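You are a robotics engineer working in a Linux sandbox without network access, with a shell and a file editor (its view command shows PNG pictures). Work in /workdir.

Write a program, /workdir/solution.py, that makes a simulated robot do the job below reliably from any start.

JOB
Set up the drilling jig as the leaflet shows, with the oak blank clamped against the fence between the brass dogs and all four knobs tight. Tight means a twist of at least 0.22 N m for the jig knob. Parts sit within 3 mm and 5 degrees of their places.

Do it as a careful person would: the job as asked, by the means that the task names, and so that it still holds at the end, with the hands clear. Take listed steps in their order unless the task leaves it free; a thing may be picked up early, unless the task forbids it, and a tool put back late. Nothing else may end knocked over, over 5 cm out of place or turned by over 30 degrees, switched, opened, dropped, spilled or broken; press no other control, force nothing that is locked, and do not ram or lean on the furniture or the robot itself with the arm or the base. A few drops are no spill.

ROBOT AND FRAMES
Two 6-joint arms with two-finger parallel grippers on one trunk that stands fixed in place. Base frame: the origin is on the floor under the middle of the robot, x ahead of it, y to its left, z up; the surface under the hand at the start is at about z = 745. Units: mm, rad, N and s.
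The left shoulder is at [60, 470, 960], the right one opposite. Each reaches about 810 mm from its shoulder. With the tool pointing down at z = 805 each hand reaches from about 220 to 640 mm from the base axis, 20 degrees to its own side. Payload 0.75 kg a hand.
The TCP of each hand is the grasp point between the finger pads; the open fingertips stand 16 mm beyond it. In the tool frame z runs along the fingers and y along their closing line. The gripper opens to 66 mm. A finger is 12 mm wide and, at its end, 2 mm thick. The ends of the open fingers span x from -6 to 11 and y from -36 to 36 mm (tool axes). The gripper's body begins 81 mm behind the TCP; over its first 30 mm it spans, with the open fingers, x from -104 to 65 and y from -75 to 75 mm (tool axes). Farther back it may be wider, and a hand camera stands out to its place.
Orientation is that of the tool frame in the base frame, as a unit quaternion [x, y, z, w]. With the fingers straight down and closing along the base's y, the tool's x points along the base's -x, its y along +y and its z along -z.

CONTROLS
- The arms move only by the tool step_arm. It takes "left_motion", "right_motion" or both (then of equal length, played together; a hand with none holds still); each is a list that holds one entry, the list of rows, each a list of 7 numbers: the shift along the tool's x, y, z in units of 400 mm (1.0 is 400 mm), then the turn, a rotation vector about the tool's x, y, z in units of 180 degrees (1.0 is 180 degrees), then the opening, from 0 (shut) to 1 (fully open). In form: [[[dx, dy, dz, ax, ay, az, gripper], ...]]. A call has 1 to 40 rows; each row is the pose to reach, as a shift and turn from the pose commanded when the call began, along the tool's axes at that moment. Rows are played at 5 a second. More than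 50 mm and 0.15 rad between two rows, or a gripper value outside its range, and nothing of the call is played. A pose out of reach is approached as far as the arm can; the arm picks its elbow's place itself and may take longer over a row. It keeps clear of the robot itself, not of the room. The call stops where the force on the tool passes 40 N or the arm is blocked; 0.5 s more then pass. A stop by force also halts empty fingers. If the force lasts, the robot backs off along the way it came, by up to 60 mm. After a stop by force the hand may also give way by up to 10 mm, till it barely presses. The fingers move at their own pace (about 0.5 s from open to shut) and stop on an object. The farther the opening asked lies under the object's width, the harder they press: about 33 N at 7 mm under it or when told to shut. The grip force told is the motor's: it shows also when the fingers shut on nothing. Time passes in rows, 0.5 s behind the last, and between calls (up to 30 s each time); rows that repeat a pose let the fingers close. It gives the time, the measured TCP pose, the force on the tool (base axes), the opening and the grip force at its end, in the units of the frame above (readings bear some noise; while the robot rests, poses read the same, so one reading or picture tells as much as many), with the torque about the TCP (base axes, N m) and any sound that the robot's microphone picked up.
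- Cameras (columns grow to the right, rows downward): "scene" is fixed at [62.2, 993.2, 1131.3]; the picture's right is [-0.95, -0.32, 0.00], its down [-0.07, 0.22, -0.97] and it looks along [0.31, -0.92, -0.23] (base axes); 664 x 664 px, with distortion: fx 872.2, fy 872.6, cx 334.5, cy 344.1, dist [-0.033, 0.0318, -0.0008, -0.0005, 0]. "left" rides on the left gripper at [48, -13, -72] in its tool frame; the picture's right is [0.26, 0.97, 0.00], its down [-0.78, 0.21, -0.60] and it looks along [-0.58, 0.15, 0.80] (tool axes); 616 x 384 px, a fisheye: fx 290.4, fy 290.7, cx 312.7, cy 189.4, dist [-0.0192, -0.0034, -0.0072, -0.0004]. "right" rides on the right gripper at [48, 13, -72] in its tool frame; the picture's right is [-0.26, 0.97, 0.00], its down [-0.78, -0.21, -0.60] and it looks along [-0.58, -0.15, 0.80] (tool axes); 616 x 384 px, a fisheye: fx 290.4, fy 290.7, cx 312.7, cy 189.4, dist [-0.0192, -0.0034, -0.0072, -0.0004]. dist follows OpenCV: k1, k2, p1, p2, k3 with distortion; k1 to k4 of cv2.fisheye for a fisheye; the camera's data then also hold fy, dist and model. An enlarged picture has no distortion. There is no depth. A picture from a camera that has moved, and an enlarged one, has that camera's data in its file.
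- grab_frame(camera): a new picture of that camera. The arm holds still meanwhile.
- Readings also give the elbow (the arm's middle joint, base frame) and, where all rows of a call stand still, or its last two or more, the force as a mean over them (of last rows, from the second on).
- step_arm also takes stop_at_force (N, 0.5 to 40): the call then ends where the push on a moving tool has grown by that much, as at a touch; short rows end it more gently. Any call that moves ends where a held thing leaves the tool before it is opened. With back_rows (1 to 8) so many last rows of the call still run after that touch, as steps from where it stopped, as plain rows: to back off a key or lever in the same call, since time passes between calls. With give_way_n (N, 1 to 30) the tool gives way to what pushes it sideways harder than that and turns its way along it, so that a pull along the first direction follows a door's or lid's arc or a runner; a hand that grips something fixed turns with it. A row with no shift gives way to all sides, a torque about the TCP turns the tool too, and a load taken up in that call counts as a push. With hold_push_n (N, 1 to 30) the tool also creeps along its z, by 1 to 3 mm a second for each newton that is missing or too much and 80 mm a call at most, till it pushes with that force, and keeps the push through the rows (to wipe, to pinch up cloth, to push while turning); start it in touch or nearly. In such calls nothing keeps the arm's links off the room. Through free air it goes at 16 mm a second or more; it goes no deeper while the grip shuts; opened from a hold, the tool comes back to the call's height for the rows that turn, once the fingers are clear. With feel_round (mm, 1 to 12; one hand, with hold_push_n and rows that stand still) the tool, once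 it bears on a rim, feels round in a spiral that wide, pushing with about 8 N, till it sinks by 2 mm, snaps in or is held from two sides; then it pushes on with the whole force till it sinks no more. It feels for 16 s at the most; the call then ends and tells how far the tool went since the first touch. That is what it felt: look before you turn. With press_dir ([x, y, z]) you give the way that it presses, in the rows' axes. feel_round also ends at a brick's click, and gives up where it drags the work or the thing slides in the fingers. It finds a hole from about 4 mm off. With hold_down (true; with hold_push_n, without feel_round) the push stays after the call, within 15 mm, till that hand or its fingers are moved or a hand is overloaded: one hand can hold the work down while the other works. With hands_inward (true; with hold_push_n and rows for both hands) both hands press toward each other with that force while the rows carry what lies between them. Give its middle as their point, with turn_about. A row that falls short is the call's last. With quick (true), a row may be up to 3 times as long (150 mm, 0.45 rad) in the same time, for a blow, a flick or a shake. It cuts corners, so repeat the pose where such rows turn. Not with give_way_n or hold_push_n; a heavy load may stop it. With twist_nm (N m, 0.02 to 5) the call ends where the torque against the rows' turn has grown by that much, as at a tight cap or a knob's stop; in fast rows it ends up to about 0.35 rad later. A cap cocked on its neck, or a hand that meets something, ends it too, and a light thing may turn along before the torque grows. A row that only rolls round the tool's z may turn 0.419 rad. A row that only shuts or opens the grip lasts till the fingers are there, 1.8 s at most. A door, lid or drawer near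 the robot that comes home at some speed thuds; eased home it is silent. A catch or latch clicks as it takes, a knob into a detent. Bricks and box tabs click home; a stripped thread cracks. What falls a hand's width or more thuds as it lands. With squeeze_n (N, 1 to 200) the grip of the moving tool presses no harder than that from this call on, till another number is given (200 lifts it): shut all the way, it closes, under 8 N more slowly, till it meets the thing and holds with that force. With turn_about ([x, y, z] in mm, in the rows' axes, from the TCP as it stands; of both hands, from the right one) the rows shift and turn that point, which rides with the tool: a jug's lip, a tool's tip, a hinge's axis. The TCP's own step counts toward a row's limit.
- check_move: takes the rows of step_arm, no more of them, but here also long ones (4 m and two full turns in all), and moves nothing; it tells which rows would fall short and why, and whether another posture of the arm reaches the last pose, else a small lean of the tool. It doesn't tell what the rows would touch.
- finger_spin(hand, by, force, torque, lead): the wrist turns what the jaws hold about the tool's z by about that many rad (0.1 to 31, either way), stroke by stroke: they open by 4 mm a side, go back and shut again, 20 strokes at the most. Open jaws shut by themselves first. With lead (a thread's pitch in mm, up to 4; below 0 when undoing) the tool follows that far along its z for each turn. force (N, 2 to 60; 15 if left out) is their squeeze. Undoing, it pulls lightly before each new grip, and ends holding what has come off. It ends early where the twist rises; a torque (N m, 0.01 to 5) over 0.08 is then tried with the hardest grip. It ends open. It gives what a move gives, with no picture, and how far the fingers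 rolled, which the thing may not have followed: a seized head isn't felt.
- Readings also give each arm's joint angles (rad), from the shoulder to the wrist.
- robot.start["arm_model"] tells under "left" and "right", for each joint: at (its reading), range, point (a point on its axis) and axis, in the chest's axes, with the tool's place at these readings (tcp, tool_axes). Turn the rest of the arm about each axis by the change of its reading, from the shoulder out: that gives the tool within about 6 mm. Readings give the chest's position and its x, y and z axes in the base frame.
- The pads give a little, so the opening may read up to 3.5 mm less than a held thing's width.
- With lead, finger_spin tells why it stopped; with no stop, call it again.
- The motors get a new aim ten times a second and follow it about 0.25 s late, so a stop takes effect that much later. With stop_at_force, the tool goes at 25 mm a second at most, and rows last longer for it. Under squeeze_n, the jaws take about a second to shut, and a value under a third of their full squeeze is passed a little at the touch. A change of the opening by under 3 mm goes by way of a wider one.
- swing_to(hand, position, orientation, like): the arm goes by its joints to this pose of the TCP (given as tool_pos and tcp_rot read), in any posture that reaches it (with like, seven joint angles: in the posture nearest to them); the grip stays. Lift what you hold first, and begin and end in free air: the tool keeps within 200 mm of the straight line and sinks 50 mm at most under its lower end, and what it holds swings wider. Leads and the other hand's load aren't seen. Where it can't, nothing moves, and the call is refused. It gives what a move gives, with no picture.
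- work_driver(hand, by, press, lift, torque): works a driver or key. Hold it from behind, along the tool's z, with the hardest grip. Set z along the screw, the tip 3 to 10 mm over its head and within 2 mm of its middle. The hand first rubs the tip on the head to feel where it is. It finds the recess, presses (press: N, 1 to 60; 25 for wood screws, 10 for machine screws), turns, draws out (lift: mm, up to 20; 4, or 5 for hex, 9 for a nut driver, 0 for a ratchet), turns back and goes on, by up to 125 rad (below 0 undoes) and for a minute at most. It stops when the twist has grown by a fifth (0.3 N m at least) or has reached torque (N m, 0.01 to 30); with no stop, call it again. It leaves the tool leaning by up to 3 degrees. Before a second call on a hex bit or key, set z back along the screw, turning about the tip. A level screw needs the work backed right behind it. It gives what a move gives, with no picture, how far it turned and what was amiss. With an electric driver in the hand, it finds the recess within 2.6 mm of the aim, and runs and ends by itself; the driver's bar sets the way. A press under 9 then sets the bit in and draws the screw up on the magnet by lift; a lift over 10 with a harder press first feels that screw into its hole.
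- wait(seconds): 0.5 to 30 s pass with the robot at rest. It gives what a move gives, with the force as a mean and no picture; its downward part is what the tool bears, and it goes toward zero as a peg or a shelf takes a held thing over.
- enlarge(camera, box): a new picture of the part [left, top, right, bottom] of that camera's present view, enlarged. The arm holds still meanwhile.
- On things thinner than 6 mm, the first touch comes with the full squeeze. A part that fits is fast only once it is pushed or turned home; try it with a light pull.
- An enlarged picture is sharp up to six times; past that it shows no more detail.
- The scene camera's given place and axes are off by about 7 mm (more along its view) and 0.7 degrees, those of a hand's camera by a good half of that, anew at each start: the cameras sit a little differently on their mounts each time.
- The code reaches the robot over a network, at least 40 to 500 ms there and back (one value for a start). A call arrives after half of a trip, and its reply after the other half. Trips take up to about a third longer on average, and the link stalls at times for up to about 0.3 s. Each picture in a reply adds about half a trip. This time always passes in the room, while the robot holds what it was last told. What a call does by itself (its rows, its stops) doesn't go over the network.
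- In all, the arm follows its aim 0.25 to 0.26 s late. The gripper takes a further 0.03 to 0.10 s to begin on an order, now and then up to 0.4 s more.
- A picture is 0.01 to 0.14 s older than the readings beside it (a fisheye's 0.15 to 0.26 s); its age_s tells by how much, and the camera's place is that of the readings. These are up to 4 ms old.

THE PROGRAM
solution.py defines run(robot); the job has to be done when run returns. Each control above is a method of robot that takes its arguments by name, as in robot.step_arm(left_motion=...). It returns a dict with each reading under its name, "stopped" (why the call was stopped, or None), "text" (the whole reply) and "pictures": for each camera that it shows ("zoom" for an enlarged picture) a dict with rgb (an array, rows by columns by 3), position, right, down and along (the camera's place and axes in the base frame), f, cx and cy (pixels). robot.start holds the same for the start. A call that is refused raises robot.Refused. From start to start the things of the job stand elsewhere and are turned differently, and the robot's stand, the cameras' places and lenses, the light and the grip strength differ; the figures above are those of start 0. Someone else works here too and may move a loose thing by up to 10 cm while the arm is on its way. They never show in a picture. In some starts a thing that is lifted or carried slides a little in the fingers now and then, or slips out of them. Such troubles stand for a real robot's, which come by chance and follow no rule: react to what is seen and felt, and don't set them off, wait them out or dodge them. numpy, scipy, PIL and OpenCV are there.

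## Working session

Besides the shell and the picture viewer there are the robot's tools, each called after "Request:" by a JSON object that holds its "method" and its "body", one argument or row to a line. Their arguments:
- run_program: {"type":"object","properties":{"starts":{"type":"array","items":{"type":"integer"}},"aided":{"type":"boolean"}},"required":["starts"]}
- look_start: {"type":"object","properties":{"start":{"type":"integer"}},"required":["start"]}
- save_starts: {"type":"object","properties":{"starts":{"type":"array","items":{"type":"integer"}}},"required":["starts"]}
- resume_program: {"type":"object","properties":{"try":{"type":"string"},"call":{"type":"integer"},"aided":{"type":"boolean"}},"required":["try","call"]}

Start 0 reads:
time_s: 0.0
left_tool_pos: [315.7, 159.4, 1025.9]
left_tcp_rot: [0.002, 1.0, 0.008, -0.006]
left_ft_force: [-0.5, 0.1, 0.0]
left_torque: [-0.03, 0.01, -0.03]
left_gripper_width: 66.0
left_finger_force: 0.0
left_joint angles: [0.881, 0.162, 0.0, 1.478, 0.0, 1.522, 0.878]
left_elbow: [126.3, 388.5, 1247.3]
right_tool_pos: [337.2, -99.7, 973.7]
right_tcp_rot: [-0.003, 1.0, -0.009, -0.007]
right_ft_force: [-0.5, -0.5, 0.2]
right_torque: [0.01, -0.05, 0.0]
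right_gripper_width: 66.1
right_finger_force: 0.0
right_joint angles: [0.927, 0.393, 0.0, 1.316, 0.002, 1.456, 0.922]
right_elbow: [163.0, -333.7, 1216.8]
chest position: [0.2, 0.0, 959.9]
chest axes: [[1.0, 0.0, 0.0], [0.0, 1.0, 0.0], [0.0, 0.0, 1.0]]
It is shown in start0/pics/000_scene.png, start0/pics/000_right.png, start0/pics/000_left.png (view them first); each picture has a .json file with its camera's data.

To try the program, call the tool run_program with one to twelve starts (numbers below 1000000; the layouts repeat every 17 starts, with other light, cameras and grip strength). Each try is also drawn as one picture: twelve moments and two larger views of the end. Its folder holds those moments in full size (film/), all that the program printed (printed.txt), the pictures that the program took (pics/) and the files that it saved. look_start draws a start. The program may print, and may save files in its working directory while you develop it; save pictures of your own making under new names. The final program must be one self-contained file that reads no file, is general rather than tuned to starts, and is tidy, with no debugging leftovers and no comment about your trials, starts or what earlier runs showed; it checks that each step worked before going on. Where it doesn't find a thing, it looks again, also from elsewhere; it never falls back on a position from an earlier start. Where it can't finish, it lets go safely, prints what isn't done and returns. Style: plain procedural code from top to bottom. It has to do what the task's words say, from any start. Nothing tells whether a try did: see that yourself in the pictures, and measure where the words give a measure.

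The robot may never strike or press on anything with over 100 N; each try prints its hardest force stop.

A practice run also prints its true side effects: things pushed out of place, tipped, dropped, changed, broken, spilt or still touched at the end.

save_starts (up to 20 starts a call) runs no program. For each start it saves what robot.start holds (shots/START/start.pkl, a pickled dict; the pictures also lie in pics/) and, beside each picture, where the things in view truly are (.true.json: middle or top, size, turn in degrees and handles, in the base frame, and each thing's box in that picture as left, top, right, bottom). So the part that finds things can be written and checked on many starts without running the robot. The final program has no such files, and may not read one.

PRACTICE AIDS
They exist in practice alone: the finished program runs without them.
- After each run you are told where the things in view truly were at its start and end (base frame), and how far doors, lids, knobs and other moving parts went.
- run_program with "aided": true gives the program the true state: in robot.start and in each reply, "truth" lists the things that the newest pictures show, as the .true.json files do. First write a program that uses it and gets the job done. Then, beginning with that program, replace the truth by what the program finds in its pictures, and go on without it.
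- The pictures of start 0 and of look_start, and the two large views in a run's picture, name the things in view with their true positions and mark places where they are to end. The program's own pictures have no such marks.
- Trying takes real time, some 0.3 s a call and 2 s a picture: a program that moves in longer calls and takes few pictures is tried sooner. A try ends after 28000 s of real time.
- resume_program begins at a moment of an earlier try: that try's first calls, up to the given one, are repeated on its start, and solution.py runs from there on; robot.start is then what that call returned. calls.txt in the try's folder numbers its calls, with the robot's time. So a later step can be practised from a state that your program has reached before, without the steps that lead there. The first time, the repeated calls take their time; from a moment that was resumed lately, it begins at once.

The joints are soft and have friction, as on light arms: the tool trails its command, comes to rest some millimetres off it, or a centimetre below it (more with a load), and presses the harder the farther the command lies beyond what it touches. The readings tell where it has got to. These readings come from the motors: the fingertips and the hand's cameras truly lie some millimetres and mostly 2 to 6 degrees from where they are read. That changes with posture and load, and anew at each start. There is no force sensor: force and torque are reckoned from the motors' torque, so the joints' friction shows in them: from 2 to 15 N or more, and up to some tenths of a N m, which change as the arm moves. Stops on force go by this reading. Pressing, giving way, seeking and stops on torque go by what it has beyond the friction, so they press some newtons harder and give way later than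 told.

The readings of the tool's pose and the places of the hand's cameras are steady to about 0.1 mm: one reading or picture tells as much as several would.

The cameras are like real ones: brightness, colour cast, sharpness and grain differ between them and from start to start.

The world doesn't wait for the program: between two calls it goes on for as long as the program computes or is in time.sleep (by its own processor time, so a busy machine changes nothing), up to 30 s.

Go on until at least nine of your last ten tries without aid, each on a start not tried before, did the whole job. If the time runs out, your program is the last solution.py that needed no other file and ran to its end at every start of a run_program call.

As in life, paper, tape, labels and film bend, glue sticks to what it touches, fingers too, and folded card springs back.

```bash
cd /workdir; ls -laR . | head -50; cat start0/pics/*.json; nproc; free -g; python3 -V; python3 -c "import cv2, numpy, scipy; print(cv2.__version__, numpy.__version__, scipy.__version__)"
```

```text
.:
total 16
drwxr-xr-x  4 agent agent 4096 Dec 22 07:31 .
drwxr-xr-x 22 root  root  4096 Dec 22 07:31 ..
drwxr-xr-x  2 agent agent 4096 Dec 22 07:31 pics
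drwxr-xr-x  3 agent agent 4096 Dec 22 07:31 start0

./pics:
total 8
drwxr-xr-x 2 agent agent 4096 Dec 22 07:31 .
drwxr-xr-x 4 agent agent 4096 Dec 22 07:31 ..

./start0:
total 12
drwxr-xr-x 3 agent agent 4096 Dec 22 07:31 .
drwxr-xr-x 4 agent agent 4096 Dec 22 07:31 ..
drwxr-xr-x 2 agent agent 4096 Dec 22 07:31 pics

./start0/pics:
total 1240
drwxr-xr-x 2 agent agent   4096 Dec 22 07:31 .
drwxr-xr-x 3 agent agent   4096 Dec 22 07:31 ..
-rw-r--r-- 1 agent agent    272 Jan  1  1970 000_left.json
-rw-r--r-- 1 agent agent 328606 Jan  1  1970 000_left.png
-rw-r--r-- 1 agent agent    275 Jan  1  1970 000_right.json
-rw-r--r-- 1 agent agent 343605 Jan  1  1970 000_right.png
-rw-r--r-- 1 agent agent    274 Jan  1  1970 000_scene.json
-rw-r--r-- 1 agent agent 573390 Jan  1  1970 000_scene.png
{"position": [268.2, 145.8, 1099.1], "right": [-0.2528, 0.9674, 0.0194], "down": [0.7839, 0.193, 0.59], "along": [0.5671, 0.1643, -0.8072], "f": 290.4, "cx": 312.7, "cy": 189.4, "fy": 290.7, "dist": [-0.0192, -0.0034, -0.0072, -0.0004], "model": "fisheye", "age_s": 0.228}{"position": [289.9, -86.8, 1047.3], "right": [0.2517, 0.9677, -0.0181], "down": [0.7848, -0.193, 0.5889], "along": [0.5663, -0.1624, -0.808], "f": 290.4, "cx": 312.7, "cy": 189.4, "fy": 290.7, "dist": [-0.0192, -0.0034, -0.0072, -0.0004], "model": "fisheye", "age_s": 0.215}{"position": [62.2, 993.2, 1131.3], "right": [-0.9469, -0.3216, 0.0], "down": [-0.0739, 0.2175, -0.9732], "along": [0.313, -0.9215, -0.2298], "f": 872.2, "cx": 334.5, "cy": 344.1, "fy": 872.6, "dist": [-0.033, 0.0318, -0.0008, -0.0005, 0], "model": "radial", "age_s": 0.045}2
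               total        used        free      shared  buff/cache   available
Mem:               3           0           3           0           0           3
Swap:              0           0           0
Python 3.13.15
4.12.0 2.3.5 1.16.1
```

View /workdir/start0/pics/000_scene.png

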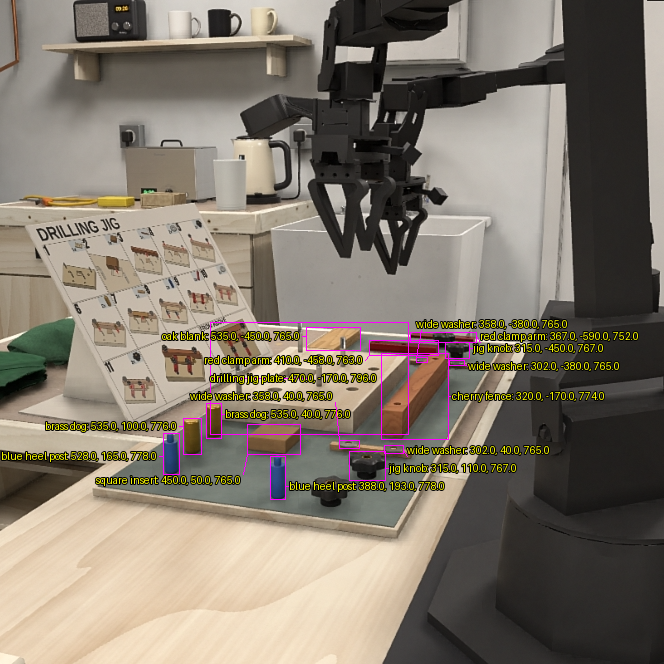

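View /workdir/start0/pics/000_right.png

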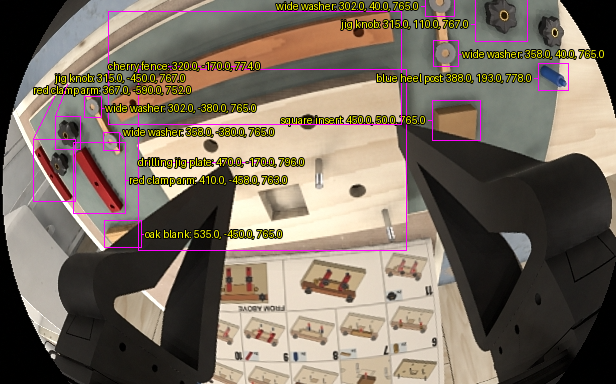

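View /workdir/start0/pics/000_left.png

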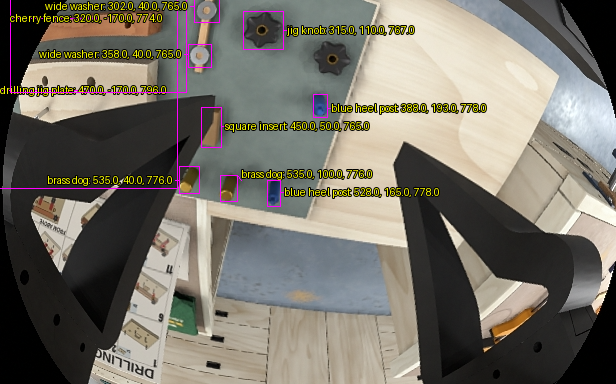

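Request:
{"method": "save_starts", "body": {
  "starts": [0,1,2,3,4,5,6,7,8,9,10,11,12,13,14,15,16]
}}

```text
shots/0: start.pkl, pics/000_scene.true.json, pics/000_right.true.json, pics/000_left.true.json
shots/1: start.pkl, pics/000_scene.true.json, pics/000_right.true.json, pics/000_left.true.json
shots/2: start.pkl, pics/000_scene.true.json, pics/000_right.true.json, pics/000_left.true.json
shots/3: start.pkl, pics/000_scene.true.json, pics/000_right.true.json, pics/000_left.true.json
shots/4: start.pkl, pics/000_scene.true.json, pics/000_right.true.json, pics/000_left.true.json
shots/5: start.pkl, pics/000_scene.true.json, pics/000_right.true.json, pics/000_left.true.json
shots/6: start.pkl, pics/000_scene.true.json, pics/000_right.true.json, pics/000_left.true.json
shots/7: start.pkl, pics/000_scene.true.json, pics/000_right.true.json, pics/000_left.true.json
shots/8: start.pkl, pics/000_scene.true.json, pics/000_right.true.json, pics/000_left.true.json
shots/9: start.pkl, pics/000_scene.true.json, pics/000_right.true.json, pics/000_left.true.json
shots/10: start.pkl, pics/000_scene.true.json, pics/000_right.true.json, pics/000_left.true.json
shots/11: start.pkl, pics/000_scene.true.json, pics/000_right.true.json, pics/000_left.true.json
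shots/12: start.pkl, pics/000_scene.true.json, pics/000_right.true.json, pics/000_left.true.json
shots/13: start.pkl, pics/000_scene.true.json, pics/000_right.true.json, pics/000_left.true.json
shots/14: start.pkl, pics/000_scene.true.json, pics/000_right.true.json, pics/000_left.true.json
shots/15: start.pkl, pics/000_scene.true.json, pics/000_right.true.json, pics/000_left.true.json
shots/16: start.pkl, pics/000_scene.true.json, pics/000_right.true.json, pics/000_left.true.json
```

```bash
cd /workdir; cat > solution.py <<'EOF'
import numpy as np, pickle
from PIL import Image
def run(robot):
    s = robot.start
    print({k: v for k, v in s.items() if k not in ('pictures',)})
    print(dir(robot))
    boxes = [(20,190,270,440),(30,215,140,325),(110,205,220,315),(70,280,180,390),(150,260,260,370),(100,330,210,440),(140,290,250,400)]
    for i,b in enumerate(boxes):
        r = robot.enlarge(camera='scene', box=list(b))
        print(r['text'])
        print({k:(v if k!='rgb' else v.shape) for k,v in r['pictures']['zoom'].items()})
    r = robot.enlarge(camera='right', box=[200,240,460,384])
    print({k:(v if k!='rgb' else v.shape) for k,v in r['pictures']['zoom'].items()})
    print({k: v for k, v in r.items() if k not in ('pictures',)})
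EOF
```

```text
(no output)
```

Request:
{"method": "run_program", "body": {
  "starts": [0],
  "aided": true
}}

```text
start 0: the program ran to its end; ended at 3 s after 8 calls; force stops 0; side effects: none; picture: runs/002_start0/film.png
truly, at the start (base frame, mm): drilling jig plate middle [470.0, -170.0, 796.0], turned -90.0 degrees; square insert middle [450.0, 50.0, 765.0], turned -90.0 degrees; cherry fence middle [320.0, -170.0, 774.0], turned -90.0 degrees; oak blank middle [535.0, -450.0, 765.0], turned -90.0 degrees; brass dog middle [535.0, 40.0, 776.0], turned -90.0 degrees; blue heel post middle [388.0, 193.0, 778.0], turned 73.0 degrees; red clamp arm middle [410.0, -458.0, 763.0], turned 90.0 degrees; brass dog middle [535.0, 100.0, 776.0], turned -90.0 degrees; blue heel post middle [528.0, 165.0, 778.0], turned 71.0 degrees; red clamp arm middle [367.0, -590.0, 752.0], turned -90.0 degrees; wide washer middle [358.0, 40.0, 765.0], turned -90.0 degrees; wide washer middle [358.0, -380.0, 765.0], turned -90.0 degrees; wide washer middle [302.0, 40.0, 765.0], turned -90.0 degrees; wide washer middle [302.0, -380.0, 765.0], turned -90.0 degrees; jig knob middle [315.0, 110.0, 767.0], turned -90.0 degrees; jig knob middle [315.0, -450.0, 767.0], turned -90.0 degrees
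truly, at the end (base frame, mm): drilling jig plate middle [470.0, -170.0, 796.0], turned -90.0 degrees; square insert middle [450.0, 50.0, 765.0], turned -90.0 degrees; cherry fence middle [320.0, -170.0, 774.0], turned -90.0 degrees; oak blank middle [535.0, -450.0, 765.0], turned -90.0 degrees; brass dog middle [535.0, 40.0, 776.0], turned -90.0 degrees; blue heel post middle [388.0, 193.0, 778.0], turned 73.0 degrees; red clamp arm middle [410.0, -458.0, 763.0], turned 90.0 degrees; brass dog middle [535.0, 100.0, 776.0], turned -90.0 degrees; blue heel post middle [528.0, 165.0, 778.0], turned 71.0 degrees; red clamp arm middle [367.0, -590.0, 752.0], turned -90.0 degrees; wide washer middle [358.0, 40.0, 765.0], turned -90.0 degrees; wide washer middle [358.0, -380.0, 765.0], turned -90.0 degrees; wide washer middle [302.0, 40.0, 765.0], turned -90.0 degrees; wide washer middle [302.0, -380.0, 765.0], turned -90.0 degrees; jig knob middle [315.0, 110.0, 767.0], turned -90.0 degrees; jig knob middle [315.0, -450.0, 767.0], turned -90.0 degrees
0.161 , -0.8101]), 'f': 514.4, 'cx': 257.8, 'cy': 26.3, 'age_s': 0.218, 'rgb': (616, 616, 3)}
{'stopped': None, 'text': '1.77 times; it has an f, cx and cy of its own', '1.77 times; it has an f, cx and cy of its own': '', 'truth': [{'name': 'drilling jig plate', 'centre': [470.0, -170.0, 796.0], 'size': [300.0, 200.0, 79.0], 'yaw': -90.0, 'tilt': 0, 'foot_top_z': [756.0, 835.0]}, {'name': 'square insert', 'centre': [450.0, 50.0, 765.0], 'size': [50.0, 50.0, 18.0], 'yaw': -90.0, 'tilt': 0, 'foot_top_z': [756.0, 774.0]}, {'name': 'cherry fence', 'centre': [320.0, -170.0, 774.0], 'size': [300.0, 28.0, 36.0], 'yaw': -90.0, 'tilt': 0, 'foot_top_z': [756.0, 792.0]}, {'name': 'oak blank', 'centre': [535.0, -450.0, 765.0], 'size':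 [160.0, 50.0, 18.0], 'yaw': -90.0, 'tilt': 0, 'foot_top_z': [756.0, 774.0]}, {'name': 'brass dog', 'centre': [535.0, 40.0, 776.0], 'size': [19.0, 19.0, 40.0], 'yaw': -90.0, 'tilt': 0, 'foot_top_z': [756.0, 796.0]}, {'name': 'blue heel post', 'centre': [388.0, 193.0, 778.0], 'size': [16.0, 16.0, 45.0], 'yaw': 73.0, 'tilt': 0, 'foot_top_z': [756.0, 801.0]}, {'name': 'red clamp arm', 'centre': [410.0, -458.0, 763.0], 'size': [24.0, 120.0, 14.0], 'yaw': 90.0, 'tilt': 0, 'foot_top_z': [756.0, 770.0]}, {'name': 'brass dog', 'centre': [535.0, 100.0, 776.0], 'size': [19.0, 19.0, 40.0], 'yaw': -90.0, 'tilt': 0, 'foot_top_z': [756.0, 796.0]}, {'name': 'blue heel post', 'centre': [528.0, 165.0, 778.0], 'size': [16.0, 16.0, 45.0], 'yaw': 71.0, 'tilt': 0, 'foot_top_z': [756.0, 801.0]}, {'name': 'red clamp arm', 'centre': [367.0, -590.0, 752.0], 'size': [24.0, 120.0, 14.0], 'yaw': -90.0, 'tilt': 0, 'foot_top_z': [745.0, 759.0]}, {'name': 'wide washer', 'centre': [358.0, 40.0, 765.0], 'size': [24.0, 24.0, 2.0], 'yaw': -90.0, 'tilt': 0, 'foot_top_z': [764.0, 766.0]}, {'name': 'wide washer', 'centre': [358.0, -380.0, 765.0], 'size': [24.0, 24.0, 2.0], 'yaw': -90.0, 'tilt': 0, 'foot_top_z': [764.0, 766.0]}, {'name': 'wide washer', 'centre': [302.0, 40.0, 765.0], 'size': [24.0, 24.0, 2.0], 'yaw': -90.0, 'tilt': 0, 'foot_top_z': [764.0, 766.0]}, {'name': 'wide washer', 'centre': [302.0, -380.0, 765.0], 'size': [24.0, 24.0, 2.0], 'yaw': -90.0, 'tilt': 0, 'foot_top_z': [764.0, 766.0]}, {'name': 'jig knob', 'centre': [315.0, 110.0, 767.0], 'size': [41.0, 36.0, 23.0], 'yaw': -90.0, 'tilt': 0, 'foot_top_z': [756.0, 779.0]}, {'name': 'jig knob', 'centre': [315.0, -450.0, 767.0], 'size': [41.0, 36.0, 23.0], 'yaw': -90.0, 'tilt': 0, 'foot_top_z': [756.0, 779.0]}]}
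```

```bash
cd /workdir; ls -R runs | head -60; cat runs/002_start0/printed.txt | cut -c1-3000 | head -30
```

```text
runs:
002_start0

runs/002_start0:
calls.txt
film
film.png
pics
printed.txt
solution.py

runs/002_start0/film:
00_0s.png
01_0s.png
02_0s.png
03_0s.png
04_0s.png
05_0s.png
06_3s.png
07_3s.png
08_3s.png
09_3s.png
10_3s.png
11_3s.png

runs/002_start0/pics:
000_left.json
000_left.png
000_right.json
000_right.png
000_scene.json
000_scene.png
001_zoom.json
001_zoom.png
002_zoom.json
002_zoom.png
003_zoom.json
003_zoom.png
004_zoom.json
004_zoom.png
005_zoom.json
005_zoom.png
006_zoom.json
006_zoom.png
007_zoom.json
007_zoom.png
008_zoom.json
008_zoom.png
{'stopped': None, 'text': 'time_s: 0.0\nleft_tool_pos: [315.7, 159.4, 1025.9]\nleft_tcp_rot: [0.002, 1.0, 0.008, -0.006]\nleft_ft_force: [-0.5, 0.1, 0.0]\nleft_torque: [-0.03, 0.01, -0.03]\nleft_gripper_width: 66.0\nleft_finger_force: 0.0\nleft_joint angles: [0.881, 0.162, 0.0, 1.478, 0.0, 1.522, 0.878]\nleft_elbow: [126.3, 388.5, 1247.3]\nright_tool_pos: [337.2, -99.7, 973.7]\nright_tcp_rot: [-0.003, 1.0, -0.009, -0.007]\nright_ft_force: [-0.5, -0.5, 0.2]\nright_torque: [0.01, -0.05, 0.0]\nright_gripper_width: 66.1\nright_finger_force: 0.0\nright_joint angles: [0.927, 0.393, 0.0, 1.316, 0.002, 1.456, 0.922]\nright_elbow: [163.0, -333.7, 1216.8]\nchest position: [0.2, 0.0, 959.9]\nchest axes: [[1.0, 0.0, 0.0], [0.0, 1.0, 0.0], [0.0, 0.0, 1.0]]', 'time_s': 0.0, 'left_tool_pos': [315.7, 159.4, 1025.9], 'left_tcp_rot': [0.002, 1.0, 0.008, -0.006], 'left_ft_force': [-0.5, 0.1, 0.0], 'left_torque': [-0.03, 0.01, -0.03], 'left_gripper_width': 66.0, 'left_finger_force': 0.0, 'left_joint angles': [0.881, 0.162, 0.0, 1.478, 0.0, 1.522, 0.878], 'left_elbow': [126.3, 388.5, 1247.3], 'right_tool_pos': [337.2, -99.7, 973.7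], 'right_tcp_rot': [-0.003, 1.0, -0.009, -0.007], 'right_ft_force': [-0.5, -0.5, 0.2], 'right_torque': [0.01, -0.05, 0.0], 'right_gripper_width': 66.1, 'right_finger_force': 0.0, 'right_joint angles': [0.927, 0.393, 0.0, 1.316, 0.002, 1.456, 0.922], 'right_elbow': [163.0, -333.7, 1216.8], 'chest position': [0.2, 0.0, 959.9], 'chest axes': [[1.0, 0.0, 0.0], [0.0, 1.0, 0.0], [0.0, 0.0, 1.0]], 'truth': [{'name': 'drilling jig plate', 'centre': [470.0, -170.0, 796.0], 'size': [300.0, 200.0, 79.0], 'yaw': -90.0, 'tilt': 0, 'foot_top_z': [756.0, 835.0]}, {'name': 'square insert', 'centre': [450.0, 50.0, 765.0], 'size': [50.0, 50.0, 18.0], 'yaw': -90.0, 'tilt': 0, 'foot_top_z': [756.0, 774.0]}, {'name': 'cherry fence', 'centre': [320.0, -170.0, 774.0], 'size': [300.0, 28.0, 36.0], 'yaw': -90.0, 'tilt': 0, 'foot_top_z': [756.0, 792.0]}, {'name': 'oak blank', 'centre': [535.0, -450.0, 765.0], 'size': [160.0, 50.0, 18.0], 'yaw': -90.0, 'tilt': 0, 'foot_top_z': [756.0, 774.0]}, {'name': 'brass dog', 'centre': [535.0, 40.0, 776.0], 'size': [19.0, 19.0, 40.0], 'yaw': -90.0, 'tilt': 0, 'foot_top_z': [756.0, 796.0]}, {'name': 'blue heel post', 'centre': [388.0, 193.0, 778.0], 'size': [16.0, 16.0, 45.0], 'yaw': 73.0, 'tilt': 0, 'foot_top_z': [756.0, 801.0]}, {'name': 'red clamp arm', 'centre': [410.0, -458.0, 763.0], 'size': [24.0, 120.0, 14.0], 'yaw': 90.0, 'tilt': 0, 'foot_top_z': [756.0, 770.0]}, {'name': 'brass dog', 'centre': [535.0, 100.0, 776.0], 'size': [19.0, 19.0, 40.0], 'yaw': -90.0, 'tilt': 0, 'foot_top_z': [756.0, 796.0]}, {'name': 'blue heel post', 'centre': [528.0, 165.0, 778.0], 'size': [16.0, 16.0, 45.0], 'yaw': 71.0, 'tilt': 0, 'foot_top_z': [756.0, 801.0]}, {'name': 'red clamp arm', 'centre': [367.0, -590.0, 752.0], 'size': [24.0, 120.0, 14.0], 'yaw': -90.0, 'tilt':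 0, 'foot_top_z': [745.0, 759.0]}, {'name': 'wide washer', 'centre': [358
['Refused', '__class__', '__delattr__', '__dict__', '__dir__', '__doc__', '__eq__', '__firstlineno__', '__format__', '__ge__', '__getattr__', '__getattribute__', '__getstate__', '__gt__', '__hash__', '__init__', '__init_subclass__', '__le__', '__lt__', '__module__', '__ne__', '__new__', '__reduce__', '__reduce_ex__', '__repr__', '__setattr__', '__sizeof__', '__static_attributes__', '__str__', '__subclasshook__', '__weakref__', '_answer', '_n', 'start']
2.64 times; it has an f, cx and cy of its own
{'position': array([  62.2,  993.2, 1131.3]), 'right': array([-0.9469, -0.3216,  0.    ]), 'down': array([-0.0739,  0.2175, -0.9732]), 'along': array([ 0.313 , -0.9215, -0.2298]), 'f': 2305.5, 'cx': 834.3, 'cy': 408.8, 'age_s': 0.029, 'rgb': (664, 664, 3)}
5.99 times; it has an f, cx and cy of its own
{'position': array([  62.2,  993.2, 1131.3]), 'right': array([-0.9469, -0.3216,  0.    ]), 'down': array([-0.0739,  0.2175, -0.9732]), 'along': array([ 0.313 , -0.9215, -0.2298]), 'f': 5227.2, 'cx': 1830.8, 'cy': 776.8, 'age_s': 0.043, 'rgb': (664, 664, 3)}
6.01 times; it has an f, cx and cy of its own
{'position': array([  62.2,  993.2, 1131.3]), 'right': array([-0.9469, -0.3216,  0.    ]), 'down': array([-0.0739,  0.2175, -0.9732]), 'along': array([ 0.313 , -0.9215, -0.2298]), 'f': 5242.9, 'cx': 1352.4, 'cy': 838.1, 'age_s': 0.013, 'rgb': (664, 664, 3)}
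6.01 times; it has an f, cx and cy of its own
{'position': array([  62.2,  993.2, 1131.3]), 'right': array([-0.9469, -0.3216,  0.    ]), 'down': array([-0.0739,  0.2175, -0.9732]), 'along': array([ 0.313 , -0.9215, -0.2298]), 'f': 5239.0, 'cx': 1592.7, 'cy': 386.1, 'age_s': 0.04, 'rgb': (664, 664, 3)}
6.02 times; it has an f, cx and cy of its own
{'position': array([  62.2,  993.2, 1131.3]), 'right': array([-0.9469, -0.3216,  0.    ]), 'down': array([-0.0739,  0.2175, -0.9732]), 'along': array([ 0.313 , -0.9215, -0.2298]), 'f': 5254.8, 'cx': 1112.9, 'cy': 507.3, 'age_s': 0.024, 'rgb': (664, 664, 3)}
6.01 times; it has an f, cx and cy of its own
{'position': array([  62.2,  993.2, 1131.3]), 'right': array([-0.9469, -0.3216,  0.    ]), 'down': array([-0.0739,  0.2175, -0.9732]), 'along': array([ 0.313 , -0.9215, -0.2298]), 'f': 5239.0, 'cx': 1411.9, 'cy': 85.4, 'age_s': 0.018, 'rgb': (664, 664, 3)}
6.02 times; it has an f, cx and cy of its own
{'position': array([  62.2,  993.2, 1131.3]), 'right': array([-0.9469, -0.3216,  0.    ]), 'down': array([-0.0739,  0.2175, -0.9732]), 'along': array([ 0.313 , -0.9215, -0.2298]), 'f': 5250.8, 'cx': 1172.7, 'cy': 326.4, 'age_s': 0.022, 'rgb': (664, 664, 3)}
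{'position': array([ 289.8,  -86.7, 1047.4]), 'right': array([ 0.2519,  0.9677, -0.0169]), 'down': array([ 0.7866, -0.1945,  0.5861]), 'along': array([ 0.5638, -0.161 , -0.8101]), 'f': 514.4, 'cx': 257.8, 'cy': 26.3, 'age_s': 0.218, 'rgb': (616, 616, 3)}
{'stopped': None, 'text': '1.77 times; it has an f, cx and cy of its own', '1.77 times; it has an f, cx and cy of its own': '', 'truth': [{'name': 'drilling jig plate', 'centre': [470.0, -170.0, 796.0], 'size': [300.0, 200.0, 79.0], 'yaw': -90.0, 'tilt': 0, 'foot_top_z': [756.0, 835.0]}, {'name': 'square insert', 'centre': [450.0, 50.0, 765.0], 'size': [50.0, 50.0, 18.0], 'yaw': -90.0, 'tilt': 0, 'foot_top_z': [756.0, 774.0]}, {'name': 'cherry fence', 'centre': [320.0, -170.0, 774.0], 'size': [300.0, 28.0, 36.0], 'yaw': -90.0, 'tilt': 0, 'foot_top_z': [756.0, 792.0]}, {'name': 'oak blank', 'centre': [535.0, -450.0, 765.0], 'size': [160.0, 50.0, 18.0], 'yaw': -90.0, 'tilt': 0, 'foot_top_z': [756.0, 774.0]}, {'name': 'brass dog', 'centre': [535.0, 40.0, 776.0], 'size': [19.0, 19.0, 40.0], 'yaw': -90.0, 'tilt': 0, 'foot_top_z': [756.0, 796.0]}, {'name': 'blue heel post', 'centre': [388.0, 193.0, 778.0], 'size': [16.0, 16.0, 45.0], 'yaw': 73.0, 'tilt': 0, 'foot_top_z': [756.0, 801.0]}, {'name': 'red clamp arm', 'centre': [410.0, -458.0, 763.0], 'size': [24.0, 120.0, 14.0], 'yaw': 90.0, 'tilt': 0, 'foot_top_z': [756.0, 770.0]}, {'name': 'brass dog', 'centre': [535.0, 100.0, 776.0], 'size': [19.0, 19.0, 40.0], 'yaw': -90.0, 'tilt': 0, 'foot_top_z': [756.0, 796.0]}, {'name': 'blue heel post', 'centre': [528.0, 165.0, 778.0], 'size': [16.0, 16.0, 45.0], 'yaw': 71.0, 'tilt': 0, 'foot_top_z': [756.0, 801.0]}, {'name': 'red clamp arm', 'centre': [367.0, -590.0, 752.0], 'size': [24.0, 120.0, 14.0], 'yaw': -90.0, 'tilt': 0, 'foot_top_z':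 [745.0, 759.0]}, {'name': 'wide washer', 'centre': [358.0, 40.0, 765.0], 'size': [24.0, 24.0, 2.0], 'yaw': -90.0, 'tilt': 0, 'foot_top_z': [764.0, 766.0]}, {'name': 'wide washer', 'centre': [358.0, -380.0, 765.0], 'size': [24.0, 24.0, 2.0], 'yaw': -90.0, 'tilt': 0, 'foot_top_z': [764.0, 766.0]}, {'name': 'wide washer', 'centre': [302.0, 40.0, 765.0], 'size': [24.0, 24.0, 2.0], 'yaw': -90.0, 'tilt': 0, 'foot_top_z': [764.0, 766.0]}, {'name': 'wide washer', 'centre': [302.0, -380.0, 765.0], 'size': [24.0, 24.0, 2.0], 'yaw': -90.0, 'tilt': 0, 'foot_top_z': [764.0, 766.0]}, {'name': 'jig knob', 'centre': [315.0, 110.0, 767.0], 'size': [41.0, 36.0, 23.0], 'yaw': -90.0, 'tilt': 0, 'foot_top_z': [756.0, 779.0]}, {'name': 'jig knob', 'centre': [315.0, -450.0, 767.0], 'size': [41.0, 36.0, 23.0], 'yaw': -90.0, 'tilt': 0, 'foot_top_z': [756.0, 779.0]}]}
```

View /workdir/runs/002_start0/film.png

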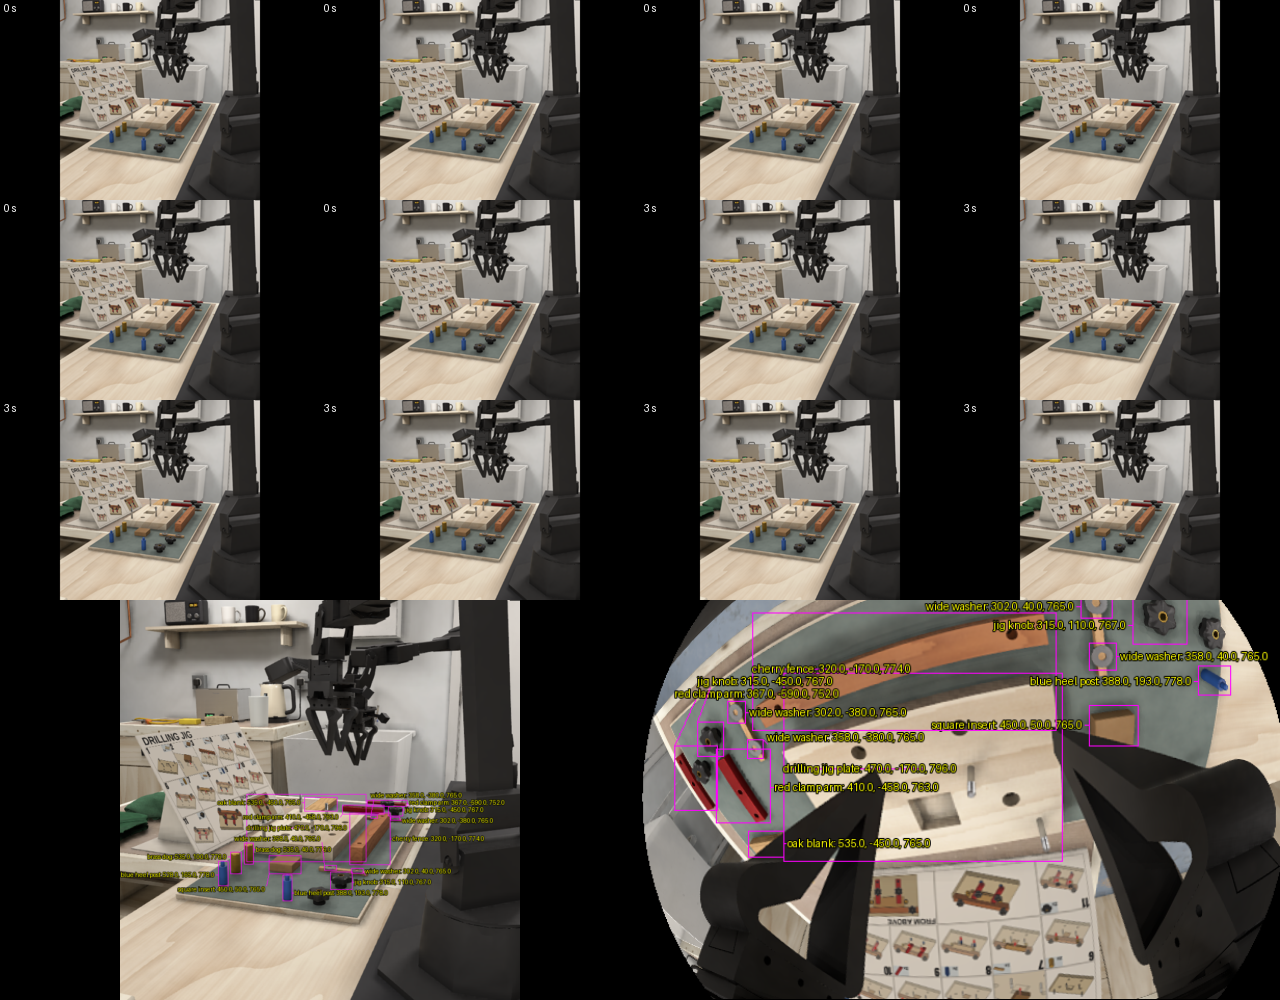

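View /workdir/runs/002_start0/pics/001_zoom.png

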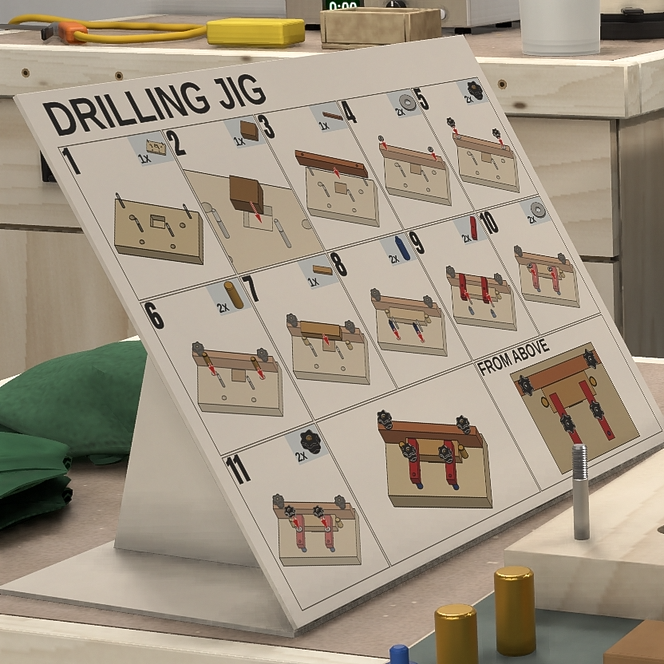

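View /workdir/runs/002_start0/pics/002_zoom.png

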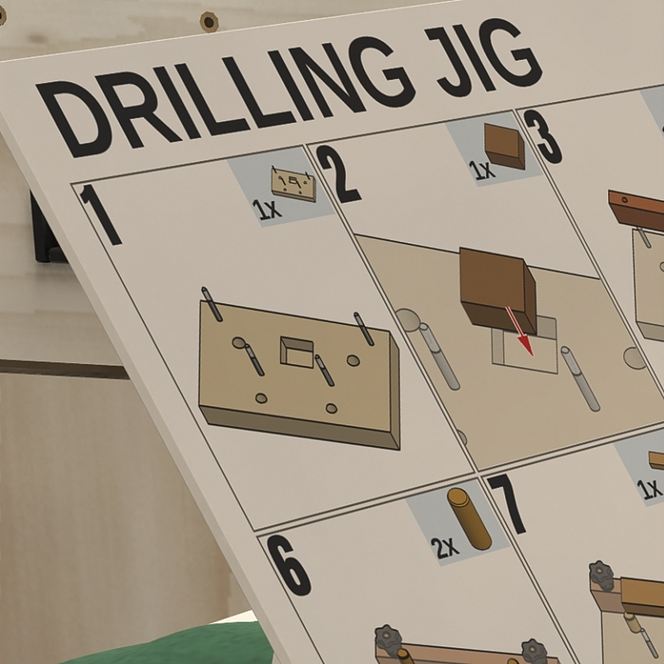

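View /workdir/runs/002_start0/pics/008_zoom.png

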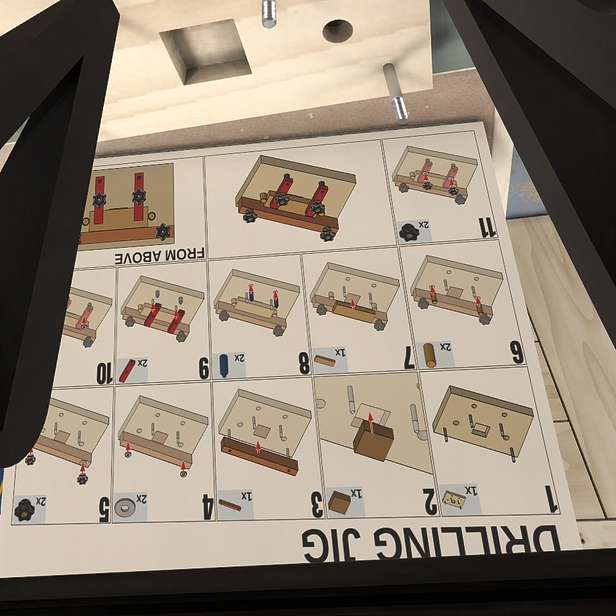

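```bash
cd /workdir; python3 - <<'EOF'
import pickle, json, glob
s=pickle.load(open('shots/0/start.pkl','rb'))
print(s.keys())
print(json.dumps(s['arm_model'],default=lambda x:x.tolist()))
print({k:v for k,v in s['pictures']['left'].items() if k!='rgb'})
print(open('shots/0/pics/000_scene.true.json').read()[:800])
for i in range(17):
    seen={}
    for c in ('scene','left','right'):
        t=json.load(open(f'shots/{i}/pics/000_{c}.true.json'))
        if isinstance(t,dict): t=t.get('things',t)
        for o in t:
            seen[(o['name'],tuple(o['centre']))]=o
    s=pickle.load(open(f'shots/{i}/start.pkl','rb'))
    print(i, s['chest position'], s['left_tool_pos'], s['right_tool_pos'], s['pictures']['scene']['position'])
    print('   ', '; '.join(f"{k[0].split()[-1]} {int(k[1][0])},{int(k[1][1])},{int(k[1][2])} y{int(o['yaw'])}" for k,o in sorted(seen.items())))
EOF
```

```text
dict_keys(['stopped', 'text', 'time_s', 'left_tool_pos', 'left_tcp_rot', 'left_ft_force', 'left_torque', 'left_gripper_width', 'left_finger_force', 'left_joint angles', 'left_elbow', 'right_tool_pos', 'right_tcp_rot', 'right_ft_force', 'right_torque', 'right_gripper_width', 'right_finger_force', 'right_joint angles', 'right_elbow', 'chest position', 'chest axes', 'pictures', 'arm_model'])
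{"left": {"at": [0.88174, 0.16197, 0.00017, 1.47812, 0.0007, 1.52158, 0.87773], "range": [[-3.05433, 3.05433], [-1.81514, 1.22173], [0.0, 0.0], [0.03491, 3.10669], [-3.05433, 3.05433], [-1.8326, 2.19911], [-3.05433, 3.05433]], "point": [[60.0, 470.0, -48.0], [60.0, 470.0, 0.0], [60.0, 470.0, 0.0], [128.1, 387.3, 286.5], [255.0, 233.3, 272.6], [318.4, 156.3, 265.7], [317.0, 157.9, 161.0]], "axis": [[0.0, 0.0, -1.0], [0.7719, 0.6358, 0.0], [0.0, 0.0, 0.0], [0.7719, 0.6358, 0.0], [-0.6343, 0.77, 0.0692], [0.7718, 0.6358, -0.0007], [0.0133, -0.015, 0.9998]], "slides": [false, false, false, false, false, false, false], "tcp": [315.8, 159.3, 66.0], "tool_axes": [[-0.9999, 0.0032, 0.0126], [0.0034, 0.9999, 0.0149], [-0.0125, 0.015, -0.9998]]}, "right": {"at": [0.92729, 0.39218, 0.0, 1.31598, 0.00157, 1.45526, 0.92171], "range": [[-3.05433, 3.05433], [-1.81514, 1.22173], [0.0, 0.0], [0.03491, 3.10669], [-3.05433, 3.05433], [-1.8326, 2.19911], [-3.05433, 3.05433]], "point": [[60.0, -470.0, -48.1], [60.0, -470.0, 0.0], [60.0, -470.0, 0.0], [161.8, -334.2, 254.5], [280.7, -175.7, 227.1], [340.1, -96.5, 213.4], [338.6, -98.2, 108.6]], "axis": [[0.0, 0.0, 1.0], [-0.8, 0.6, 0.0], [0.0, 0.0, 0.0], [-0.8, 0.6, 0.0], [0.5943, 0.7925, -0.137], [-0.7999, 0.6001, 0.0015], [-0.0144, -0.0167, -0.9998]], "slides": [false, false, false, false, false, false, false], "tcp": [337.3, -99.8, 13.7], "tool_axes": [[-0.9999, -0.0044, 0.0136], [-0.0047, 0.9999, -0.0166], [-0.0136, -0.0167, -0.9998]]}}
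{'position': array([ 268.2,  145.8, 1099.1]), 'right': array([-0.2528,  0.9674,  0.0194]), 'down': array([0.7839, 0.193 , 0.59  ]), 'along': array([ 0.5671,  0.1643, -0.8072]), 'f': 290.4, 'cx': 312.7, 'cy': 189.4, 'fy': 290.7, 'dist': array([-0.0192, -0.0034, -0.0072, -0.0004]), 'model': 'fisheye', 'age_s': 0.228}
{"time_s": 0.0, "things": [{"name": "drilling jig plate", "centre": [470.0, -170.0, 796.0], "size": [300.0, 200.0, 79.0], "yaw": -90.0, "tilt": 0, "foot_top_z": [756.0, 835.0], "box": [210, 322, 408, 434]}, {"name": "square insert", "centre": [450.0, 50.0, 765.0], "size": [50.0, 50.0, 18.0], "yaw": -90.0, "tilt": 0, "foot_top_z": [756.0, 774.0], "box": [247, 424, 300, 454]}, {"name": "cherry fence", "centre": [320.0, -170.0, 774.0], "size": [300.0, 28.0, 36.0], "yaw": -90.0, "tilt": 0, "foot_top_z": [756.0, 792.0], "box": [381, 353, 448, 439]}, {"name": "oak blank", "centre": [535.0, -450.0, 765.0], "size": [160.0, 50.0, 18.0], "yaw": -90.0, "tilt": 0, "foot_top_z": [756.0, 774.0], "box": [306, 327, 360, 350]}, {"name": "brass dog", "centre": [535.0, 40.0, 776.0], "size": [19.0, 19.0, 40.0
0 [0.2, 0.0, 959.9] [315.7, 159.4, 1025.9] [337.2, -99.7, 973.7] [  62.2  993.2 1131.3]
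    post 388,193,778 y73; post 528,165,778 y71; dog 535,40,776 y-90; dog 535,100,776 y-90; fence 320,-170,774 y-90; plate 470,-170,796 y-90; knob 315,-450,767 y-90; knob 315,110,767 y-90; blank 535,-450,765 y-90; arm 367,-590,752 y-90; arm 410,-458,763 y90; insert 450,50,765 y-90; washer 302,-380,765 y-90; washer 302,40,765 y-90; washer 358,-380,765 y-90; washer 358,40,765 y-90
1 [0.2, -0.1, 960.1] [276.3, 85.3, 1061.9] [314.8, -161.6, 1046.5] [ 184.2 -856.3 1545.3]
    post 571,168,778 y-19; post 606,121,778 y-33; dog 581,37,776 y-123; dog 600,-26,776 y-128; fence 370,-220,774 y-90; plate 520,-220,796 y-90; knob 365,-500,767 y-90; knob 376,59,767 y-86; blank 600,-509,765 y-72; arm 454,-480,763 y0; arm 510,-480,763 y0; insert 500,0,765 y-90; washer 352,-430,765 y-90; washer 352,-10,765 y-90; washer 408,-430,765 y-90; washer 408,-10,765 y-90
2 [-0.0, 0.1, 959.9] [306.8, 177.4, 1067.2] [345.7, -63.2, 972.3] [  -21.5 -1156.   1539.7]
    post 353,303,767 y-13; post 575,135,778 y145; dog 515,161,776 y-80; dog 535,73,776 y150; fence 320,-120,774 y-90; plate 470,-120,796 y-90; knob 307,-382,767 y-39; knob 315,160,767 y-90; blank 535,-400,765 y-90; arm 404,-380,763 y0; arm 460,-380,763 y0; insert 463,84,765 y-178; washer 302,-330,765 y-90; washer 302,90,765 y-90; washer 358,-330,765 y-90; washer 358,90,765 y-90
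3 [-0.1, 0.0, 960.1] [332.2, 122.1, 1025.5] [259.3, -128.8, 1095.9] [   59.9 -1260.2  1563.5]
    post 226,6,753 y-85; post 528,168,778 y-110; dog 535,40,776 y-90; dog 535,100,776 y-90; fence 320,-170,774 y-90; plate 470,-170,796 y-90; knob 315,-450,767 y-90; knob 315,110,767 y-90; blank 535,-450,765 y-90; arm 385,-593,759 y64; arm 636,-443,758 y103; insert 437,27,765 y-88; washer 302,-380,765 y-90; washer 302,40,765 y-90; washer 358,-380,765 y-90; washer 358,40,765 y-90
4 [0.0, 0.1, 960.1] [335.6, 249.1, 1016.4] [345.5, -66.9, 972.5] [  16.5  310.2 1687.7]
    post 287,40,767 y-150; post 429,264,778 y-99; dog 585,140,776 y-90; dog 585,200,776 y-90; fence 370,-70,774 y-90; plate 520,-70,796 y-90; knob 365,-350,767 y-90; knob 365,210,767 y-90; blank 585,-350,765 y-90; arm 412,-494,752 y-81; arm 660,-403,757 y9; insert 484,150,765 y22; washer 352,-280,765 y-90; washer 352,140,765 y-90; washer 408,-280,765 y-90; washer 408,140,765 y-90
5 [-0.0, 0.1, 959.9] [330.6, 257.3, 1101.7] [346.9, -58.1, 1000.0] [ 170.8 -203.1 1799.8]
    post 384,328,778 y-39; post 585,183,778 y73; dog 535,140,776 y-90; dog 535,200,776 y-90; fence 320,-70,774 y-90; plate 470,-70,796 y-90; knob 299,205,767 y-40; knob 315,-350,767 y-90; blank 535,-350,765 y-90; arm 392,-411,763 y179; arm 460,-330,763 y0; insert 448,133,765 y-84; washer 302,-280,765 y-90; washer 302,140,765 y-90; washer 358,-280,765 y-90; washer 358,140,765 y-90
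6 [-0.1, 0.0, 960.0] [331.5, 123.5, 1021.1] [335.3, -108.9, 973.6] [ 144.4 -958.8 1425.3]
    post 480,171,778 y140; post 586,200,778 y114; dog 585,100,776 y-90; dog 602,53,776 y-179; fence 370,-170,774 y-90; plate 520,-170,796 y-90; knob 365,-450,767 y-90; knob 365,110,767 y-90; blank 585,-450,765 y-90; arm 483,-474,763 y-42; arm 501,-589,760 y-124; insert 529,34,765 y75; washer 352,-380,765 y-90; washer 352,40,765 y-90; washer 408,-380,765 y-90; washer 408,40,765 y-90
7 [-0.2, 0.0, 960.1] [325.3, 138.0, 997.3] [265.3, -114.5, 1064.3] [    5.4 -1049.6  1758.9]
    post 501,168,778 y-124; post 502,67,778 y132; dog 535,100,776 y-90; dog 545,45,776 y134; fence 322,-184,774 y83; plate 470,-170,796 y-90; knob 315,-450,767 y-90; knob 315,110,767 y-90; blank 535,-450,765 y-90; arm 369,-587,757 y2; arm 438,-429,763 y-26; insert 450,50,765 y-90; washer 302,-380,765 y-90; washer 302,40,765 y-90; washer 358,-380,765 y-90; washer 358,40,765 y-90
8 [0.0, 0.1, 960.1] [337.3, 105.3, 1016.5] [315.3, -160.1, 1042.6] [ 199.  -823.  1594.1]
    post 477,70,778 y-33; post 630,66,778 y75; dog 579,68,776 y58; dog 585,-10,776 y-90; fence 370,-220,774 y-90; plate 520,-220,796 y-90; knob 365,-500,767 y-90; knob 365,60,767 y-90; blank 585,-500,765 y-90; arm 412,-638,759 y74; arm 479,-448,763 y12; insert 305,-79,765 y12; washer 352,-430,765 y-90; washer 352,-10,765 y-90; washer 408,-430,765 y-90; washer 408,-10,765 y-90
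9 [0.2, 0.1, 959.9] [260.1, 129.2, 1080.9] [386.2, -156.7, 973.6] [ 327.9 -849.7 1554.2]
    post 277,-11,778 y-139; post 482,2,778 y-18; dog 535,40,776 y-90; dog 535,100,776 y-90; fence 320,-170,774 y-90; plate 470,-170,796 y-90; knob 333,120,767 y160; knob 344,-435,767 y102; blank 535,-450,765 y-90; arm 404,-430,763 y0; arm 454,-548,763 y-179; insert 481,61,765 y-110; washer 302,-380,765 y-90; washer 302,40,765 y-90; washer 358,-380,765 y-90; washer 358,40,765 y-90
10 [0.0, -0.2, 960.0] [314.9, 161.8, 1058.0] [329.4, -127.3, 1044.7] [ -101.2 -1088.2  1559.5]
    post 309,-110,778 y-130; post 547,12,778 y166; dog 585,40,776 y-90; dog 585,100,776 y-90; fence 370,-170,774 y-90; plate 520,-170,796 y-90; knob 345,-455,767 y-97; knob 349,104,767 y48; blank 576,-466,765 y174; arm 485,-538,763 y81; arm 573,-360,763 y94; insert 500,50,765 y-90; washer 352,-380,765 y-90; washer 352,40,765 y-90; washer 408,-380,765 y-90; washer 408,40,765 y-90
11 [-0.1, 0.1, 959.8] [347.3, 61.7, 972.2] [346.3, -233.3, 1013.2] [ -21.1 -885.1 1550.7]
    post 453,43,778 y95; post 628,-107,778 y-107; dog 585,-110,776 y-90; dog 585,-50,776 y-90; fence 370,-320,774 y-90; plate 520,-320,796 y-90; knob 365,-600,767 y-90; knob 365,-40,767 y-90; blank 585,-600,765 y-90; arm 447,-719,763 y2; arm 508,-661,763 y-176; insert 309,-270,765 y-113; washer 352,-530,765 y-90; washer 352,-110,765 y-90; washer 408,-530,765 y-90; washer 408,-110,765 y-90
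12 [-0.0, 0.0, 959.7] [315.8, 161.2, 1075.4] [275.4, -85.6, 1059.1] [-227.6  339.1 1354.5]
    post 241,178,767 y-178; post 439,186,778 y-67; dog 535,40,776 y-90; dog 535,100,776 y-90; fence 320,-170,774 y-90; plate 470,-170,796 y-90; knob 315,-450,767 y-90; knob 315,110,767 y-90; blank 535,-450,765 y-90; arm 404,-430,763 y0; arm 460,-430,763 y0; insert 411,34,765 y-6; washer 302,-380,765 y-90; washer 302,40,765 y-90; washer 358,-380,765 y-90; washer 358,40,765 y-90
13 [0.1, 0.0, 960.0] [378.4, 260.1, 1029.6] [345.7, -63.3, 973.8] [ 198.5 -750.7 1517.6]
    post 267,268,778 y-17; post 552,308,778 y14; dog 535,200,776 y-90; dog 554,153,776 y42; fence 320,-70,774 y-90; plate 453,-41,796 y-88; knob 315,-350,767 y-90; knob 315,210,767 y-90; blank 535,-350,765 y-90; arm 404,-330,763 y0; arm 460,-330,763 y0; insert 450,150,765 y-90; washer 302,-280,765 y-90; washer 302,140,765 y-90; washer 358,-280,765 y-90; washer 358,140,765 y-90
14 [-0.0, 0.0, 960.0] [285.0, 46.7, 1041.9] [316.1, -158.4, 1052.7] [ -114.9 -1134.8  1698.3]
    post 286,-70,767 y40; post 428,44,778 y-79; dog 585,-10,776 y-90; dog 601,49,776 y-95; fence 370,-220,774 y-90; plate 520,-220,796 y-90; knob 365,-500,767 y-90; knob 365,60,767 y-90; blank 585,-500,765 y-90; arm 384,-648,752 y-106; arm 484,-628,762 y12; insert 520,6,765 y-10; washer 352,-430,765 y-90; washer 352,-10,765 y-90; washer 408,-430,765 y-90; washer 408,-10,765 y-90
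15 [0.0, -0.1, 959.9] [348.3, 232.7, 1031.2] [346.3, -61.7, 972.4] [ 193.4 -742.1 1579.6]
    post 276,103,753 y-89; post 531,243,778 y147; dog 585,90,776 y-90; dog 585,150,776 y-90; fence 370,-120,774 y-90; plate 520,-120,796 y-90; knob 365,-400,767 y-90; knob 365,160,767 y-90; blank 585,-400,765 y-90; arm 494,-477,763 y-20; arm 638,-450,763 y-179; insert 306,24,765 y-75; washer 352,-330,765 y-90; washer 352,90,765 y-90; washer 408,-330,765 y-90; washer 408,90,765 y-90
16 [-0.0, 0.1, 960.1] [454.1, 361.6, 1023.1] [348.7, -43.3, 972.4] [  -6.5  370.6 1606.7]
    post 528,119,778 y-45; post 563,263,778 y-138; dog 585,140,776 y-90; dog 585,200,776 y-90; fence 370,-70,774 y-90; plate 520,-70,796 y-90; knob 365,210,767 y-90; knob 373,-357,767 y-36; blank 568,-334,765 y53; arm 315,-325,763 y180; arm 454,-330,763 y0; insert 307,27,765 y-166; washer 352,-280,765 y-90; washer 352,140,765 y-90; washer 408,-280,765 y-90; washer 408,140,765 y-90
```

```bash
cd /workdir; mkdir -p v; python3 - <<'EOF'
import pickle, numpy as np
from PIL import Image, ImageDraw
for k,ids in enumerate([(1,2,3,4,5,6),(7,8,9,10,11,12),(13,14,15,16,0)]):
    M=Image.new('RGB',(664*3,664*2))
    for j,i in enumerate(ids):
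        s=pickle.load(open(f'shots/{i}/start.pkl','rb'))
        im=Image.fromarray(s['pictures']['scene']['rgb']); d=ImageDraw.Draw(im); d.text((5,5),str(i),fill='red')
        M.paste(im,(664*(j%3),664*(j//3)))
    M.save(f'v/m{k}.png')
EOF
```

```text
(no output)
```

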